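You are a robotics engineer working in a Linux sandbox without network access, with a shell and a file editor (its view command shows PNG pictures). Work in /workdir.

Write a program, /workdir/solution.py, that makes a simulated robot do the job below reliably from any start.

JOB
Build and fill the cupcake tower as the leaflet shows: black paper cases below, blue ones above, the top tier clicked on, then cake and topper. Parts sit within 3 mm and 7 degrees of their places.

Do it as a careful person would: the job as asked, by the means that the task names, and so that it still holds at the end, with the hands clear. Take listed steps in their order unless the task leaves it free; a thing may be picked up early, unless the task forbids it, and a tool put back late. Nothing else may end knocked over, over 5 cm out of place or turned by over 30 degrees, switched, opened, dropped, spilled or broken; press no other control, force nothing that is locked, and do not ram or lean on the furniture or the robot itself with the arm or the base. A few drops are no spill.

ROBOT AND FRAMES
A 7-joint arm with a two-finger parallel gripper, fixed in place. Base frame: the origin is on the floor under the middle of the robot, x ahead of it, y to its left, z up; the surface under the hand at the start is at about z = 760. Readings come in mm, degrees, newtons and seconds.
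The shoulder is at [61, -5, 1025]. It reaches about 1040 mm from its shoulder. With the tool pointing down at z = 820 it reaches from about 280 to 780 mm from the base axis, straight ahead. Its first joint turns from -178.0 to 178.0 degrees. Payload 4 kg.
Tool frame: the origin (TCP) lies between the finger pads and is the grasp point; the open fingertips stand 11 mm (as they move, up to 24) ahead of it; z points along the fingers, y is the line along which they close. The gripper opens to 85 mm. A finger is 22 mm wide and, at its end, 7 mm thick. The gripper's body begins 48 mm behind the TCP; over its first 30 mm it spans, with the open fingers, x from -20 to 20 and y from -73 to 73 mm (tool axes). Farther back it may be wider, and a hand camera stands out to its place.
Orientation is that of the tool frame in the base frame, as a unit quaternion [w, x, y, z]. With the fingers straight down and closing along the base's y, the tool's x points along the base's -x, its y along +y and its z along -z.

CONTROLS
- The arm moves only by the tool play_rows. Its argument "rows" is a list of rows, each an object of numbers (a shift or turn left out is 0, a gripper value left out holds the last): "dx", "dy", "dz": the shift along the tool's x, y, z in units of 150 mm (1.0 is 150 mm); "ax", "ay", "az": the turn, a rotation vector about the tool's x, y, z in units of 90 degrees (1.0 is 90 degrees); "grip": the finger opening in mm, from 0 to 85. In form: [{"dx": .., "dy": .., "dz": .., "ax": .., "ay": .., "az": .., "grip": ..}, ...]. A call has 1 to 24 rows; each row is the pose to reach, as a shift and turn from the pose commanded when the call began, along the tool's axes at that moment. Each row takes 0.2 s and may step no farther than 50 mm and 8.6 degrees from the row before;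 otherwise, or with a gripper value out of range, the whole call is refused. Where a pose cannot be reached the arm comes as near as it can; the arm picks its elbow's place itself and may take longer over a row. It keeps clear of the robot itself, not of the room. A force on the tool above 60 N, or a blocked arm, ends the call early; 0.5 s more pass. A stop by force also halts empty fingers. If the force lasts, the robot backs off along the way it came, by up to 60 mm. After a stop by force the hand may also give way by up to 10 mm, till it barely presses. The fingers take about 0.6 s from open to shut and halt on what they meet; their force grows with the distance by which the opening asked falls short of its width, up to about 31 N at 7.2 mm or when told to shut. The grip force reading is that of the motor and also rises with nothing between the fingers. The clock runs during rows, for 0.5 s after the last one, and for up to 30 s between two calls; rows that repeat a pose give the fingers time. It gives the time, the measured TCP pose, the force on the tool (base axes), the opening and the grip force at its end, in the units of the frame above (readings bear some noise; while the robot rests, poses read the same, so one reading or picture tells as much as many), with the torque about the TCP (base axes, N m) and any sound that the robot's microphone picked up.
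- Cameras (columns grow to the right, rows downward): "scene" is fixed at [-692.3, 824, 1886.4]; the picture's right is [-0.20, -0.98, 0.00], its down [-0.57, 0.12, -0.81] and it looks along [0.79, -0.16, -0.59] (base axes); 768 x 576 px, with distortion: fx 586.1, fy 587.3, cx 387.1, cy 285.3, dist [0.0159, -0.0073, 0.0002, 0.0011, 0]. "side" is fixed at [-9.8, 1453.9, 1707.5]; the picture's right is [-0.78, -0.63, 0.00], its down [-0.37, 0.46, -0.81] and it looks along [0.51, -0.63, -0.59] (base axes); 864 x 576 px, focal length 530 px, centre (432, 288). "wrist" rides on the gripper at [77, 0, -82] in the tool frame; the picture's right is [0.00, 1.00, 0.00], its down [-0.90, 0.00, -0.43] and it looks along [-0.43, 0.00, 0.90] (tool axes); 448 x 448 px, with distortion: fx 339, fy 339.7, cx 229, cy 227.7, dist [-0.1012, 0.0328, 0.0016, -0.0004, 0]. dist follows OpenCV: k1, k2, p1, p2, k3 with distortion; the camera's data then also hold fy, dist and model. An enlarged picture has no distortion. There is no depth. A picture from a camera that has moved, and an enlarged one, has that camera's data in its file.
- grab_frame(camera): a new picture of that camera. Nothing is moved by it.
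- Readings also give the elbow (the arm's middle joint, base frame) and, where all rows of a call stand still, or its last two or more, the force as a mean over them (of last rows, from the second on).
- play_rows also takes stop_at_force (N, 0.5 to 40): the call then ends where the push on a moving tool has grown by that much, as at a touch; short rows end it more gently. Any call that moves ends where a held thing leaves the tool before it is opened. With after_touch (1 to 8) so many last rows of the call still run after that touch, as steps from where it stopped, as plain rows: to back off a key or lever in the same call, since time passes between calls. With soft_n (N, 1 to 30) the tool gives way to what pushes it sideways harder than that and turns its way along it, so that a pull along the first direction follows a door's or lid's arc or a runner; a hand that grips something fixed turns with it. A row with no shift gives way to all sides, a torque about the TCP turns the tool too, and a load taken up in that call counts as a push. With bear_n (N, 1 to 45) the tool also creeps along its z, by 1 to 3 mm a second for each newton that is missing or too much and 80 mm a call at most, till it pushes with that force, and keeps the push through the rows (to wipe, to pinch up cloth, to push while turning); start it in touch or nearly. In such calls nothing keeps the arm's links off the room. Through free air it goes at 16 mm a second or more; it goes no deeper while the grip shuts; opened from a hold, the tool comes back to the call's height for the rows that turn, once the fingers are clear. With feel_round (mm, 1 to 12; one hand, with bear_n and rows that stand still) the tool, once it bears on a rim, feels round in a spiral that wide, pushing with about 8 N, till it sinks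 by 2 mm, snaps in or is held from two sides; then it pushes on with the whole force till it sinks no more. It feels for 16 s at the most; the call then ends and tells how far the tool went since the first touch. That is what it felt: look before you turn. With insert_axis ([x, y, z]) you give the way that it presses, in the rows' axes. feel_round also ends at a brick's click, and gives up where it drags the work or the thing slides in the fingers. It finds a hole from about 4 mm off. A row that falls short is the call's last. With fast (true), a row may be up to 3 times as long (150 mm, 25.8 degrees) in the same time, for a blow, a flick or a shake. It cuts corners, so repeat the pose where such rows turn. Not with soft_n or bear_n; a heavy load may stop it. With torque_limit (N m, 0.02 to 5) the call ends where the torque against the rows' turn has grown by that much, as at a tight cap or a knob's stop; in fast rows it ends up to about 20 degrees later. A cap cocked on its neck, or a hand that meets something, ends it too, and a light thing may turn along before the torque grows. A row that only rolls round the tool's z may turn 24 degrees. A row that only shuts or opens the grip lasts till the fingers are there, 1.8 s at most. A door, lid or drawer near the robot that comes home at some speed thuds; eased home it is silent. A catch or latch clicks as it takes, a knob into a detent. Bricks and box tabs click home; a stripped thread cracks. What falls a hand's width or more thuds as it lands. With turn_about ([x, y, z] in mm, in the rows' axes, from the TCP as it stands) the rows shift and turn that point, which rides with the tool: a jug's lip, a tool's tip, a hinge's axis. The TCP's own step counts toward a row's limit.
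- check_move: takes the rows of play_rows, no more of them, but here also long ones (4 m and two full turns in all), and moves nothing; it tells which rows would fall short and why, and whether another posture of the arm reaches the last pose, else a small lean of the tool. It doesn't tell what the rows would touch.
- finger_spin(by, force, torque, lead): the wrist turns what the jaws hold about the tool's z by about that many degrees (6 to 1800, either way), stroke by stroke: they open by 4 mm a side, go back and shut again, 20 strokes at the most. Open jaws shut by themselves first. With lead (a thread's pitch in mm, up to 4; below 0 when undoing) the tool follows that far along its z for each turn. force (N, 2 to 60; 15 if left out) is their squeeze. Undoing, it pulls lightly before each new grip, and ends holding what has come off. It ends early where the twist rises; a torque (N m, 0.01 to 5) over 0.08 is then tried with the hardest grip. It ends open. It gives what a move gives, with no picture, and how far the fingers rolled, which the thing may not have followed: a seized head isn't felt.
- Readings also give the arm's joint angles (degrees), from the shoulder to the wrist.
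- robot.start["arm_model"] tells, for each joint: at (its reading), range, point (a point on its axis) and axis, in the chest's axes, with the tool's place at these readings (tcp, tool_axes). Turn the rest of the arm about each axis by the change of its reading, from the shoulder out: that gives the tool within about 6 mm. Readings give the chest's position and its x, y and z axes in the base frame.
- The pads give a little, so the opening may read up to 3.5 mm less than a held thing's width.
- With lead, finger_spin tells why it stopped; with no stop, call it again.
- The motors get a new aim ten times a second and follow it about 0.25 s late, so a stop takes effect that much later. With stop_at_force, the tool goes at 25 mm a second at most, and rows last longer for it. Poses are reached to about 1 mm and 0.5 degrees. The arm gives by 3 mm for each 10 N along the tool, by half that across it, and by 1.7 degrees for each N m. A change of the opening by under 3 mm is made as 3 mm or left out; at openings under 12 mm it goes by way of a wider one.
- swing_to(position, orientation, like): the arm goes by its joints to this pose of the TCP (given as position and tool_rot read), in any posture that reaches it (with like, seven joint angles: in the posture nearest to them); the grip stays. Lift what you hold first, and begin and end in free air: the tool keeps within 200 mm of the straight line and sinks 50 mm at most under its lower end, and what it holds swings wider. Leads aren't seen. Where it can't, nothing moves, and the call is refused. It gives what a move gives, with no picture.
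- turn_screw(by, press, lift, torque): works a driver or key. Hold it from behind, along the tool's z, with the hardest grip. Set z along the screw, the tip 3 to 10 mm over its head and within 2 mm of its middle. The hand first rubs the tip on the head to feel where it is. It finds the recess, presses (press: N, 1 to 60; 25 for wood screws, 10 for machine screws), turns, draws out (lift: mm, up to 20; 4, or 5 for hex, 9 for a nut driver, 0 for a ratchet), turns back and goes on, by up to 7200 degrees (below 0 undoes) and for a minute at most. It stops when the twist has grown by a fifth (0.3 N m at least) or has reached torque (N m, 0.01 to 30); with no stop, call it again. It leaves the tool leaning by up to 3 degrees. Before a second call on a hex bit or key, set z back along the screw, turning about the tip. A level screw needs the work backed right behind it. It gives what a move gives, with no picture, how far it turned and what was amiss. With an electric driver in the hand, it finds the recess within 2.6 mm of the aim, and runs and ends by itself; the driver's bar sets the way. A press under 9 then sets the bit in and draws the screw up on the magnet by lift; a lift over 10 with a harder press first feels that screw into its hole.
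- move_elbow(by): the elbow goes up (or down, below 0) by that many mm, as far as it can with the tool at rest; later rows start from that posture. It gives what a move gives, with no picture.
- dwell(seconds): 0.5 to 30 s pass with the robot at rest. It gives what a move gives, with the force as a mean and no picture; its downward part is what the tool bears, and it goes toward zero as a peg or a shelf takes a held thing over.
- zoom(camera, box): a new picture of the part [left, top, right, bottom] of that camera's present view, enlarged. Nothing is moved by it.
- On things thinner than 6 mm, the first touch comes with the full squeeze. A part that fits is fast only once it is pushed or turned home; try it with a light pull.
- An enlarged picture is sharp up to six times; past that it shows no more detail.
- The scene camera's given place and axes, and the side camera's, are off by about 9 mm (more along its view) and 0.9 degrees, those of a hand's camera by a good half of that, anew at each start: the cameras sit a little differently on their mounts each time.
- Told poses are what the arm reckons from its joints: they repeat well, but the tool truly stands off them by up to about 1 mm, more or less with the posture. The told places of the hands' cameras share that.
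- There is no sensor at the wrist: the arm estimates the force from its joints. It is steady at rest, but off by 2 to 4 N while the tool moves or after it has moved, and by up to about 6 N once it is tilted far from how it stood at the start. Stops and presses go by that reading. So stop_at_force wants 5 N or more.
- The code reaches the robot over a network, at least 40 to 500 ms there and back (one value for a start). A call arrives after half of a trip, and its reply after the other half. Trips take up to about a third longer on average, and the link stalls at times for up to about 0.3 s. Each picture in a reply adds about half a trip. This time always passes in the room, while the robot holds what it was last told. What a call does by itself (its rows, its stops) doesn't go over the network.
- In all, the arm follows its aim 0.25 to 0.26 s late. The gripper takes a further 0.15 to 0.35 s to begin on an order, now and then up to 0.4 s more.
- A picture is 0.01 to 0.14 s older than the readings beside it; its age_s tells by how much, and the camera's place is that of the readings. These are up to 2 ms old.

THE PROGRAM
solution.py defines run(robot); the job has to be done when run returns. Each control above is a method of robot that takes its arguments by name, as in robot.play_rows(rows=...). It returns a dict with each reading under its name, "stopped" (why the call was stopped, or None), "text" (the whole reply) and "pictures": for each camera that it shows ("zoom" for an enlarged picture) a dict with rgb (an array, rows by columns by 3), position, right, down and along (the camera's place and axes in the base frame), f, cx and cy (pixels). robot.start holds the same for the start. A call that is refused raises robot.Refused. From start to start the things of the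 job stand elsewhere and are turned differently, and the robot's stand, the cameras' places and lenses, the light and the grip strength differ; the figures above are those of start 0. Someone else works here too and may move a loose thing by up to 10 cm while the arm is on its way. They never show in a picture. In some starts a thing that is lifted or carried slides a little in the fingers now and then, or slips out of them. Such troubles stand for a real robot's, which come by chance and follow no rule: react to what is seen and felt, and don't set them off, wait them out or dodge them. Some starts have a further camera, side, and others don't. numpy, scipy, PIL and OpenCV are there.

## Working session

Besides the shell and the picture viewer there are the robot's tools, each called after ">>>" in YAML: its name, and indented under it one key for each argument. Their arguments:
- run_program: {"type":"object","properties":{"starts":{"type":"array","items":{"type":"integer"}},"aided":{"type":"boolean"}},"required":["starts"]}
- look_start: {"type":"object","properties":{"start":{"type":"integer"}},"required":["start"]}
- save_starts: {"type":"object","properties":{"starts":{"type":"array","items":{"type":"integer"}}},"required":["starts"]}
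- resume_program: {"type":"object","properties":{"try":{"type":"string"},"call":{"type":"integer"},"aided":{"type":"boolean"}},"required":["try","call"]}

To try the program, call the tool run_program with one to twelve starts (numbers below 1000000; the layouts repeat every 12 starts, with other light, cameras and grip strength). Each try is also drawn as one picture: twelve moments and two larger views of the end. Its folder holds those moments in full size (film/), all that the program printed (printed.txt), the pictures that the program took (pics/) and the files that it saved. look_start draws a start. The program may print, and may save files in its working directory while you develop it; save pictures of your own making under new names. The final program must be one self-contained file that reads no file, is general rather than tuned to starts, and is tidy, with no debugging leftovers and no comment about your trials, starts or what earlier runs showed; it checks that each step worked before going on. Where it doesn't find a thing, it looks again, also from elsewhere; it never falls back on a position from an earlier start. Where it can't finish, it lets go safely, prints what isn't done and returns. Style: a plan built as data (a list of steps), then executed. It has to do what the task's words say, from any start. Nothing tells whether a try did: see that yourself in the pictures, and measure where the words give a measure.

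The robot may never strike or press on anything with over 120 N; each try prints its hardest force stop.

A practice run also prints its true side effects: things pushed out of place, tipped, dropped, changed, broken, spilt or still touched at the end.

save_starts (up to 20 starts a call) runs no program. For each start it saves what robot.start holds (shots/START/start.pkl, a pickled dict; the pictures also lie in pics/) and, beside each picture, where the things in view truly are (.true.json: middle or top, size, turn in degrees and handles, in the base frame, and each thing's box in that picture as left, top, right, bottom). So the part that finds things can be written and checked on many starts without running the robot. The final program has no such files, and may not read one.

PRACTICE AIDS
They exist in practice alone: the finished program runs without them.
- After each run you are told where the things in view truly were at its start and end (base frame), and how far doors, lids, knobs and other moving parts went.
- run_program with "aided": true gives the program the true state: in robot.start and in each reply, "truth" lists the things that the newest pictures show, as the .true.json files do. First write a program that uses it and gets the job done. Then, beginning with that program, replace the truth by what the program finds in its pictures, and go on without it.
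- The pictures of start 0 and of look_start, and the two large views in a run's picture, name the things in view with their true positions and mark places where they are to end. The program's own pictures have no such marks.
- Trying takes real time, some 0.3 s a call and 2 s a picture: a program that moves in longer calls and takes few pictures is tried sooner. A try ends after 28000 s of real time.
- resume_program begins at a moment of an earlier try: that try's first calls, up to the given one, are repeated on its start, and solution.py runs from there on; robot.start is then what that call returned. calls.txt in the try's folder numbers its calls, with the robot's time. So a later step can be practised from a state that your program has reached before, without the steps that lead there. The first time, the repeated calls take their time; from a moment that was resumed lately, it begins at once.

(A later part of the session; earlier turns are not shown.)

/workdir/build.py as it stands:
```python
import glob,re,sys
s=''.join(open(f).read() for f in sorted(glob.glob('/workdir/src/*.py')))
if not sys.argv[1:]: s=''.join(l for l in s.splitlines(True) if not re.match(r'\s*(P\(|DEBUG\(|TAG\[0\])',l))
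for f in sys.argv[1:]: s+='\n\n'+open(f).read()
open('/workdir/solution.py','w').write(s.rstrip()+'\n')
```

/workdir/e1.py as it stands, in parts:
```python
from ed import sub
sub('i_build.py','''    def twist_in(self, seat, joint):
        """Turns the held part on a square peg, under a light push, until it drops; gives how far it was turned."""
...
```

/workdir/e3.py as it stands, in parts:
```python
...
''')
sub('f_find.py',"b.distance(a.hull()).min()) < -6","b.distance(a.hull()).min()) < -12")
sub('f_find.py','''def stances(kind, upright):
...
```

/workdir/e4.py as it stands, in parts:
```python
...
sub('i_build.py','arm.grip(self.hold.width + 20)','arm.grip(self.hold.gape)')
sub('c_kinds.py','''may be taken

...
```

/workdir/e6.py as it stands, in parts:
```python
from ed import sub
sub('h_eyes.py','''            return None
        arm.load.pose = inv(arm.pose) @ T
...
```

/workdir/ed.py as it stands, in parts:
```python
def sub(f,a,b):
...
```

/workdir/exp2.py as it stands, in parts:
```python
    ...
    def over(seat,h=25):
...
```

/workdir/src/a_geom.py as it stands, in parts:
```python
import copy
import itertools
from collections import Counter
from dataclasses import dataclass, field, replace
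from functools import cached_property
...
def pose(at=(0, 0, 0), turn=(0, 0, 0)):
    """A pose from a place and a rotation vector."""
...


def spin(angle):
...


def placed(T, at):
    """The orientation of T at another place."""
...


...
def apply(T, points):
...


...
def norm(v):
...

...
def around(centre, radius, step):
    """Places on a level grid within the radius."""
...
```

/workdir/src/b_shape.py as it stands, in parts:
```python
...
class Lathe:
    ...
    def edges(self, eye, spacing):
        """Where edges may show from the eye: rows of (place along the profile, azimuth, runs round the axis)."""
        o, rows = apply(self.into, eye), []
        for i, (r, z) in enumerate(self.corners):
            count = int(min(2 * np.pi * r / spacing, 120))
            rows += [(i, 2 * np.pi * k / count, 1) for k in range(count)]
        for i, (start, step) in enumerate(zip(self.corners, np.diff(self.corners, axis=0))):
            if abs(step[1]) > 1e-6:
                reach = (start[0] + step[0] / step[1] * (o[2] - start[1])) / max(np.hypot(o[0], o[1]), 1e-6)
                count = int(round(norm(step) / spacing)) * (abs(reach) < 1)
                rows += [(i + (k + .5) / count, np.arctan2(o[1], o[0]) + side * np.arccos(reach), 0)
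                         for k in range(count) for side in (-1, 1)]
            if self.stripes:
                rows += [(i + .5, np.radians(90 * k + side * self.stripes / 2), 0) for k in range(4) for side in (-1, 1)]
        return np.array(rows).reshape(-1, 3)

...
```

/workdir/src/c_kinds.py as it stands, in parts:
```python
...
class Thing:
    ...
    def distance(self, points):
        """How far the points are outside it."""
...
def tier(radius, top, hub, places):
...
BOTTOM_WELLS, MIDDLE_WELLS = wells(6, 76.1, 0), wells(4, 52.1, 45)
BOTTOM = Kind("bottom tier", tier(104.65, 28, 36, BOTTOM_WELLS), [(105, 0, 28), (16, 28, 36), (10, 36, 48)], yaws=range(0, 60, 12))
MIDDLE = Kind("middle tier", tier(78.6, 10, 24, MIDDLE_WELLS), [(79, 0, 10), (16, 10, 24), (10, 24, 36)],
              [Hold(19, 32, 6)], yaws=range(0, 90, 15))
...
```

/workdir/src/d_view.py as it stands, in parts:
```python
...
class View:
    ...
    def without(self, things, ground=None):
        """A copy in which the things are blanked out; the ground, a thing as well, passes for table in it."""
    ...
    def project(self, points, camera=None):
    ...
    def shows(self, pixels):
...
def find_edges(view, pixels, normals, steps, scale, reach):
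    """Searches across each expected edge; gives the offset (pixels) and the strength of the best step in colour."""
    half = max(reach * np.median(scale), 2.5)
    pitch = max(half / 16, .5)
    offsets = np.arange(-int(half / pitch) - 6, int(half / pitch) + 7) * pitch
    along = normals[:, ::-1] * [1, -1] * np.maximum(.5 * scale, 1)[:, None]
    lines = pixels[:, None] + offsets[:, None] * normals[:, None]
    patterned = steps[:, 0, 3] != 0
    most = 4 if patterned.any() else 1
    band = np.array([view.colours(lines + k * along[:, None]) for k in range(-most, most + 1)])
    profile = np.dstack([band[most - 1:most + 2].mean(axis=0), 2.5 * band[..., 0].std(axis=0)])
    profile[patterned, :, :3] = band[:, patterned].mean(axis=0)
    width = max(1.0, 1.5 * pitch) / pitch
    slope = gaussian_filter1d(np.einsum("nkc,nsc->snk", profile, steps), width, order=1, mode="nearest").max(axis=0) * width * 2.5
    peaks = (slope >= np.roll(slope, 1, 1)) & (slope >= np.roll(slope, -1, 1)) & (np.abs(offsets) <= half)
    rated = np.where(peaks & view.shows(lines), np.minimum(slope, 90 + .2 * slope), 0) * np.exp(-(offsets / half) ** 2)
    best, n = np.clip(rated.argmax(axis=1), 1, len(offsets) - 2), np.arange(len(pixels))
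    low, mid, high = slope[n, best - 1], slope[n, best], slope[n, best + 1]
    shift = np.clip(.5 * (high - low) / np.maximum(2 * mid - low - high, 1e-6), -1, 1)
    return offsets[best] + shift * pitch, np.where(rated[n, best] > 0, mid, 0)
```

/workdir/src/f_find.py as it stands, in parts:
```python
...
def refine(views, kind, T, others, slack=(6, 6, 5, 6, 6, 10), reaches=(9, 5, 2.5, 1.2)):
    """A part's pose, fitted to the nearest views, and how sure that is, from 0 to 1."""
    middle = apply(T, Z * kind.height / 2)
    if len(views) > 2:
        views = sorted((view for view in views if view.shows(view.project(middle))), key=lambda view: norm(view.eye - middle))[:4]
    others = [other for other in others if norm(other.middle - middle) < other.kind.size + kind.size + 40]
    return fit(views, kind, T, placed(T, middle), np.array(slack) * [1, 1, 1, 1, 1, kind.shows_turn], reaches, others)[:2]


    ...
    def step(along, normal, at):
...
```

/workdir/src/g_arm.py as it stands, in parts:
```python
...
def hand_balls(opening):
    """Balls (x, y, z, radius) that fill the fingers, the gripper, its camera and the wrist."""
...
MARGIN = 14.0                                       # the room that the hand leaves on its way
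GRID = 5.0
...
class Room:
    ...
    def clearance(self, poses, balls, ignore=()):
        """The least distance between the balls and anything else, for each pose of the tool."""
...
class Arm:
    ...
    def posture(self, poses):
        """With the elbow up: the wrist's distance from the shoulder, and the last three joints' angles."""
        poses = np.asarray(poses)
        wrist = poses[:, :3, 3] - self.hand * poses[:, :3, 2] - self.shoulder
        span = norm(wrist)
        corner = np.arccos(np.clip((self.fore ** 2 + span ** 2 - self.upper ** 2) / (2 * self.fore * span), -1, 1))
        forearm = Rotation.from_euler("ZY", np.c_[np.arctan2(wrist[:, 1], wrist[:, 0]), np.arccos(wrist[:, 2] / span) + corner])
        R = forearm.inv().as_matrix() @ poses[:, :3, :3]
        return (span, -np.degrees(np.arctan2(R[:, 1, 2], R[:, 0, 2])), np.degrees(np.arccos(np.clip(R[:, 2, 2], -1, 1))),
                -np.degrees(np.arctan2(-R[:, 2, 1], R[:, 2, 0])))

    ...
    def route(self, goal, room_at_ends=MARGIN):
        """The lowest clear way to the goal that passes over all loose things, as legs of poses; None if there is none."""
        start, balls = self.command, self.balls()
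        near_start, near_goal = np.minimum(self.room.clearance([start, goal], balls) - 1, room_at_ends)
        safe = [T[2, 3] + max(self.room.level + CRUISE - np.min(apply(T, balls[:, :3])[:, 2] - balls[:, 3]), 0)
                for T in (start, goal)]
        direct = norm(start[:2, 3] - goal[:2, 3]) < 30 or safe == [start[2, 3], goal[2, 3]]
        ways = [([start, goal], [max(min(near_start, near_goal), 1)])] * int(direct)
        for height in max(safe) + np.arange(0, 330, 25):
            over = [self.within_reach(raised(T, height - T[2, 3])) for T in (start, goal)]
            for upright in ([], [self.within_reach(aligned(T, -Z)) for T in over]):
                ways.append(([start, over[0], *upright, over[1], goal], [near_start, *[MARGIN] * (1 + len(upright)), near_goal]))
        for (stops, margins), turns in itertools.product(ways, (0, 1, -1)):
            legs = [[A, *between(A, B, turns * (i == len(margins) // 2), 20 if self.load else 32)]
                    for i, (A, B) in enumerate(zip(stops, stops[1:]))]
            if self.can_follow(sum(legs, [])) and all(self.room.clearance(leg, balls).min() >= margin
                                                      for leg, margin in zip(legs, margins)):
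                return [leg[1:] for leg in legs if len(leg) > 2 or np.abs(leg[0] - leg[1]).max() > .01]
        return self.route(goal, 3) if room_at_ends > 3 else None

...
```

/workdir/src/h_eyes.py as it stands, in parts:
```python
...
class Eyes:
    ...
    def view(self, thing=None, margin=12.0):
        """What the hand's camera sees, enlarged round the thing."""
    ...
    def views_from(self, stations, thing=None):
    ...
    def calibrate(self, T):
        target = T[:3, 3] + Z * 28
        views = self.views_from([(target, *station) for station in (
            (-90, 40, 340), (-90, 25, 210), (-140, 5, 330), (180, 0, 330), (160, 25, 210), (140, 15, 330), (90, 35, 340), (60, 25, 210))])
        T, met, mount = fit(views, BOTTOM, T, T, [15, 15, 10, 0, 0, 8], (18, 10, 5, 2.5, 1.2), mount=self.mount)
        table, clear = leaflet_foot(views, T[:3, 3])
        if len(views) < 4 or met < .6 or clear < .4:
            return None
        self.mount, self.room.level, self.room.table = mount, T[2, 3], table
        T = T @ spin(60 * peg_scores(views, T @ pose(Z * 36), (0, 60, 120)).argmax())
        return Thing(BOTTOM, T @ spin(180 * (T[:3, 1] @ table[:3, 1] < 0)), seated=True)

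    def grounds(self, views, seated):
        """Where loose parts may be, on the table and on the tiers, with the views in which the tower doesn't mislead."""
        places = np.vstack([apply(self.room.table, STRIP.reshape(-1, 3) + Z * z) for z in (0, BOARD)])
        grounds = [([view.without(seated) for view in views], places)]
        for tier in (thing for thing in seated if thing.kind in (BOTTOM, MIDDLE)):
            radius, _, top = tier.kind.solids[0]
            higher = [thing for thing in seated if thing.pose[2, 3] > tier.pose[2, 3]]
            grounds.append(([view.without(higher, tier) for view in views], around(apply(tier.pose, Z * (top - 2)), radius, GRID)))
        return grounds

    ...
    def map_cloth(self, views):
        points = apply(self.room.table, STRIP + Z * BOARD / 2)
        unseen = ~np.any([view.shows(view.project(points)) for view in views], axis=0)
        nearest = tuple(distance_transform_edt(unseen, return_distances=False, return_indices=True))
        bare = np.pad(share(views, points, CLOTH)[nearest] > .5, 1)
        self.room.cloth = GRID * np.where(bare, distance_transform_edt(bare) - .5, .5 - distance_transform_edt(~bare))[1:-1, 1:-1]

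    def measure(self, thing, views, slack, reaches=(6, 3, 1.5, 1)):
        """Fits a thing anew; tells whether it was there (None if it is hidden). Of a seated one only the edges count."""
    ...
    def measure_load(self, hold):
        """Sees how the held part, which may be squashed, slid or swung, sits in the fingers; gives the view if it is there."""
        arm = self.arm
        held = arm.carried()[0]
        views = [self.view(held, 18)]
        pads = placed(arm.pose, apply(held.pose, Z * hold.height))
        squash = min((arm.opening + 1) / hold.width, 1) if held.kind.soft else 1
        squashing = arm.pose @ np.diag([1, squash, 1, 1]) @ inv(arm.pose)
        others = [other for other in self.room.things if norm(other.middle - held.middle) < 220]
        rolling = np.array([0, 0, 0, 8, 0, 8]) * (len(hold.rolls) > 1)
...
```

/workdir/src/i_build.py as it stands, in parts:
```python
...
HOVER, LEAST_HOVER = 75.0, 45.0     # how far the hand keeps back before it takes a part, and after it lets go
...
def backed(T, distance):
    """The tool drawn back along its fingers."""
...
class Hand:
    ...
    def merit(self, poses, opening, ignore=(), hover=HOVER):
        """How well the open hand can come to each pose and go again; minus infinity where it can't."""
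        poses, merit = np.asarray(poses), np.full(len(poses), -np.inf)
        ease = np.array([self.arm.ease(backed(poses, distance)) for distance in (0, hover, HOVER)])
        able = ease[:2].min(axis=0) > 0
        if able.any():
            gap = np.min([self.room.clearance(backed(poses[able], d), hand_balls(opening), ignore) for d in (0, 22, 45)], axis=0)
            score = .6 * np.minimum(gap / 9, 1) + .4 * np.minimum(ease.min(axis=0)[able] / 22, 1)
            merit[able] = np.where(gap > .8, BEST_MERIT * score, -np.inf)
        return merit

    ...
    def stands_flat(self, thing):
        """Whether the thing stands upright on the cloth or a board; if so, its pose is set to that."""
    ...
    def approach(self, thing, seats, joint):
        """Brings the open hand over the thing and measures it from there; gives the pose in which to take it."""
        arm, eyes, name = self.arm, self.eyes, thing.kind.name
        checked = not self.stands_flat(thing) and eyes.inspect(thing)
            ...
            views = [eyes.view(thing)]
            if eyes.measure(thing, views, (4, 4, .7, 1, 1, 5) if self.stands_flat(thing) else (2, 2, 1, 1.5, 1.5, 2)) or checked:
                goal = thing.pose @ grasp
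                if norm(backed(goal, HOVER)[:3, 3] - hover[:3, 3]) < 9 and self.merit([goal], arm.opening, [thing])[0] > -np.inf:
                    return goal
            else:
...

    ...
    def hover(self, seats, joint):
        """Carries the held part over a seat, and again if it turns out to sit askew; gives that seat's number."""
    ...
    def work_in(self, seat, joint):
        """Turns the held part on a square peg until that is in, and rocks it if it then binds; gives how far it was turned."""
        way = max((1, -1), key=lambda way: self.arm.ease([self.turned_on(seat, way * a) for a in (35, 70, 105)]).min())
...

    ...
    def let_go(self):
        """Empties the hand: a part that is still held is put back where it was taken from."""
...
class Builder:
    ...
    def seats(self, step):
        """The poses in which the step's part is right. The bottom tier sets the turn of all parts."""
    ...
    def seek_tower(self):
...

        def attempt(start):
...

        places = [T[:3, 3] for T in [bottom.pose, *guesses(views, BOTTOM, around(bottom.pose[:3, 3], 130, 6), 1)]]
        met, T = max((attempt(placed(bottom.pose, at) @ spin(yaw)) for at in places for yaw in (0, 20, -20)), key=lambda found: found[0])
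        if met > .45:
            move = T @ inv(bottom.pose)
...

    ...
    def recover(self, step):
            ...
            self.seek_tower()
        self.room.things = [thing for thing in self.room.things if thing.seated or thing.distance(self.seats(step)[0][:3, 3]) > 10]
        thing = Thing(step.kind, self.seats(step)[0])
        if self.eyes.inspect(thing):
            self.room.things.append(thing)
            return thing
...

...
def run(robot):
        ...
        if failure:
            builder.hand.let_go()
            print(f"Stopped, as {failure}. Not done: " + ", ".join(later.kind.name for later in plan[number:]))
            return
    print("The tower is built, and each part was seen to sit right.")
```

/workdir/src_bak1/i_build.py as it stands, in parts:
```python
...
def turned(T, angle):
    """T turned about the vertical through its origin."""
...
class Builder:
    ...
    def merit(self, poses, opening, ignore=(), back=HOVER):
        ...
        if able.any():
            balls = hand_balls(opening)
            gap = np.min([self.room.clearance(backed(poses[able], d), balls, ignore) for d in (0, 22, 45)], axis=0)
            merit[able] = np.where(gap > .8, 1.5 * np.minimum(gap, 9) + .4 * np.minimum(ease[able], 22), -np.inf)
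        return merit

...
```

```bash
cd /workdir && cat > e2.py <<'EOF'
from ed import sub
sub('a_geom.py','import copy\nimport itertools','''"""Builds and fills the cupcake tower.

The leaflet is a list of steps (make_plan). Each part is found, and followed in the fingers, by fitting its shape to
enlarged pictures from the hand's camera; a step counts as done once its part is seen to sit right.
"""
import copy
import itertools''')
sub('b_shape.py','for i, (r, z) in enumerate(self.corners):','for i, (r, _) in enumerate(self.corners):')
sub('c_kinds.py','[(105, 0, 28), (16, 28, 36), (10, 36, 48)], yaws=range(0, 60, 12))','[(105, 0, 28), (16, 28, 36), (10, 36, 48)],\n              yaws=range(0, 60, 12))')
sub('d_view.py','''    slope = gaussian_filter1d(np.einsum("nkc,nsc->snk", profile, steps), width, order=1, mode="nearest").max(axis=0) * width * 2.5
''','''    contrast = np.einsum("nkc,nsc->snk", profile, steps)
    slope = gaussian_filter1d(contrast, width, order=1, mode="nearest").max(axis=0) * width * 2.5
''')
sub('f_find.py','''        views = sorted((view for view in views if view.shows(view.project(middle))), key=lambda view: norm(view.eye - middle))[:4]
''','''        views = [view for view in views if view.shows(view.project(middle))]
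        views = sorted(views, key=lambda view: norm(view.eye - middle))[:4]
''')
sub('g_arm.py','''        forearm = Rotation.from_euler("ZY", np.c_[np.arctan2(wrist[:, 1], wrist[:, 0]), np.arccos(wrist[:, 2] / span) + corner])
''','''        slope = np.arccos(wrist[:, 2] / span) + corner
        forearm = Rotation.from_euler("ZY", np.c_[np.arctan2(wrist[:, 1], wrist[:, 0]), slope])
''')
sub('g_arm.py','''                ways.append(([start, over[0], *upright, over[1], goal], [near_start, *[MARGIN] * (1 + len(upright)), near_goal]))
''','''                ways.append(([start, over[0], *upright, over[1], goal],
                             [near_start, *[MARGIN] * (1 + len(upright)), near_goal]))
''')
sub('h_eyes.py','''        views = self.views_from([(target, *station) for station in (
            (-90, 40, 340), (-90, 25, 210), (-140, 5, 330), (180, 0, 330), (160, 25, 210), (140, 15, 330), (90, 35, 340), (60, 25, 210))])
''','''        stations = [(-90, 40, 340), (-90, 25, 210), (-140, 5, 330), (180, 0, 330),
                    (160, 25, 210), (140, 15, 330), (90, 35, 340), (60, 25, 210)]
        views = self.views_from([(target, *station) for station in stations])
''')
sub('h_eyes.py','''            grounds.append(([view.without(higher, tier) for view in views], around(apply(tier.pose, Z * (top - 2)), radius, GRID)))
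''','''            places = around(apply(tier.pose, Z * (top - 2)), radius, GRID)
            grounds.append(([view.without(higher, tier) for view in views], places))
''')
sub('h_eyes.py','''        self.room.cloth = GRID * np.where(bare, distance_transform_edt(bare) - .5, .5 - distance_transform_edt(~bare))[1:-1, 1:-1]
''','''        inside = np.where(bare, distance_transform_edt(bare) - .5, .5 - distance_transform_edt(~bare))
        self.room.cloth = GRID * inside[1:-1, 1:-1]
''')
sub('h_eyes.py','''"""Sees how the held part, which may be squashed, slid or swung, sits in the fingers; gives the view if it is there."""''','''"""Sees how the held part, maybe squashed, slid or swung, sits in the fingers; gives the view if it is there."""''')
sub('i_build.py','''            gap = np.min([self.room.clearance(backed(poses[able], d), hand_balls(opening), ignore) for d in (0, 22, 45)], axis=0)
''','''            balls = hand_balls(opening)
            gap = np.min([self.room.clearance(backed(poses[able], distance), balls, ignore) for distance in (0, 22, 45)], axis=0)
'''.replace('distance), balls, ignore) for distance in','back), balls, ignore) for back in'))
sub('i_build.py','''            if eyes.measure(thing, views, (4, 4, .7, 1, 1, 5) if self.stands_flat(thing) else (2, 2, 1, 1.5, 1.5, 2)) or checked:
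                goal = thing.pose @ grasp
                if norm(backed(goal, HOVER)[:3, 3] - hover[:3, 3]) < 9 and self.merit([goal], arm.opening, [thing])[0] > -np.inf:
''','''            slack = (4, 4, .7, 1, 1, 5) if self.stands_flat(thing) else (2, 2, 1, 1.5, 1.5, 2)
            if eyes.measure(thing, views, slack) or checked:
                goal = thing.pose @ grasp
                in_line = norm(backed(goal, HOVER)[:3, 3] - hover[:3, 3]) < 9
                if in_line and self.merit([goal], arm.opening, [thing])[0] > -np.inf:
''')
sub('i_build.py','''"""Turns the held part on a square peg until that is in, and rocks it if it then binds; gives how far it was turned."""''','''"""Turns the held part on a square peg until that is in, and rocks it if it then binds; gives the turn."""''')
sub('i_build.py','''        met, T = max((attempt(placed(bottom.pose, at) @ spin(yaw)) for at in places for yaw in (0, 20, -20)), key=lambda found: found[0])
''','''        starts = [placed(bottom.pose, place) @ spin(yaw) for place in places for yaw in (0, 20, -20)]
        met, T = max(map(attempt, starts), key=lambda found: found[0])
''')
sub('i_build.py','''        self.room.things = [thing for thing in self.room.things if thing.seated or thing.distance(self.seats(step)[0][:3, 3]) > 10]
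        thing = Thing(step.kind, self.seats(step)[0])
''','''        thing = Thing(step.kind, self.seats(step)[0])
        self.room.things = [other for other in self.room.things if other.seated or other.distance(thing.pose[:3, 3]) > 10]
''')
sub('i_build.py','''            builder.hand.let_go()
            print(f"Stopped, as {failure}. Not done: " + ", ".join(later.kind.name for later in plan[number:]))
            return
''','''            print(f"Stopped, as {failure}. Not done: " + ", ".join(later.kind.name for later in plan[number:]))
            with suppress(Trouble, robot.Refused):
                builder.hand.let_go()
            return
''')
sub('a_geom.py','from dataclasses import','from contextlib import suppress\nfrom dataclasses import')
EOF
python3 e2.py && python3 build.py && python3 lint.py && cp solution.py final_v1.py
```

```text
once []
undefined set()
long []
```

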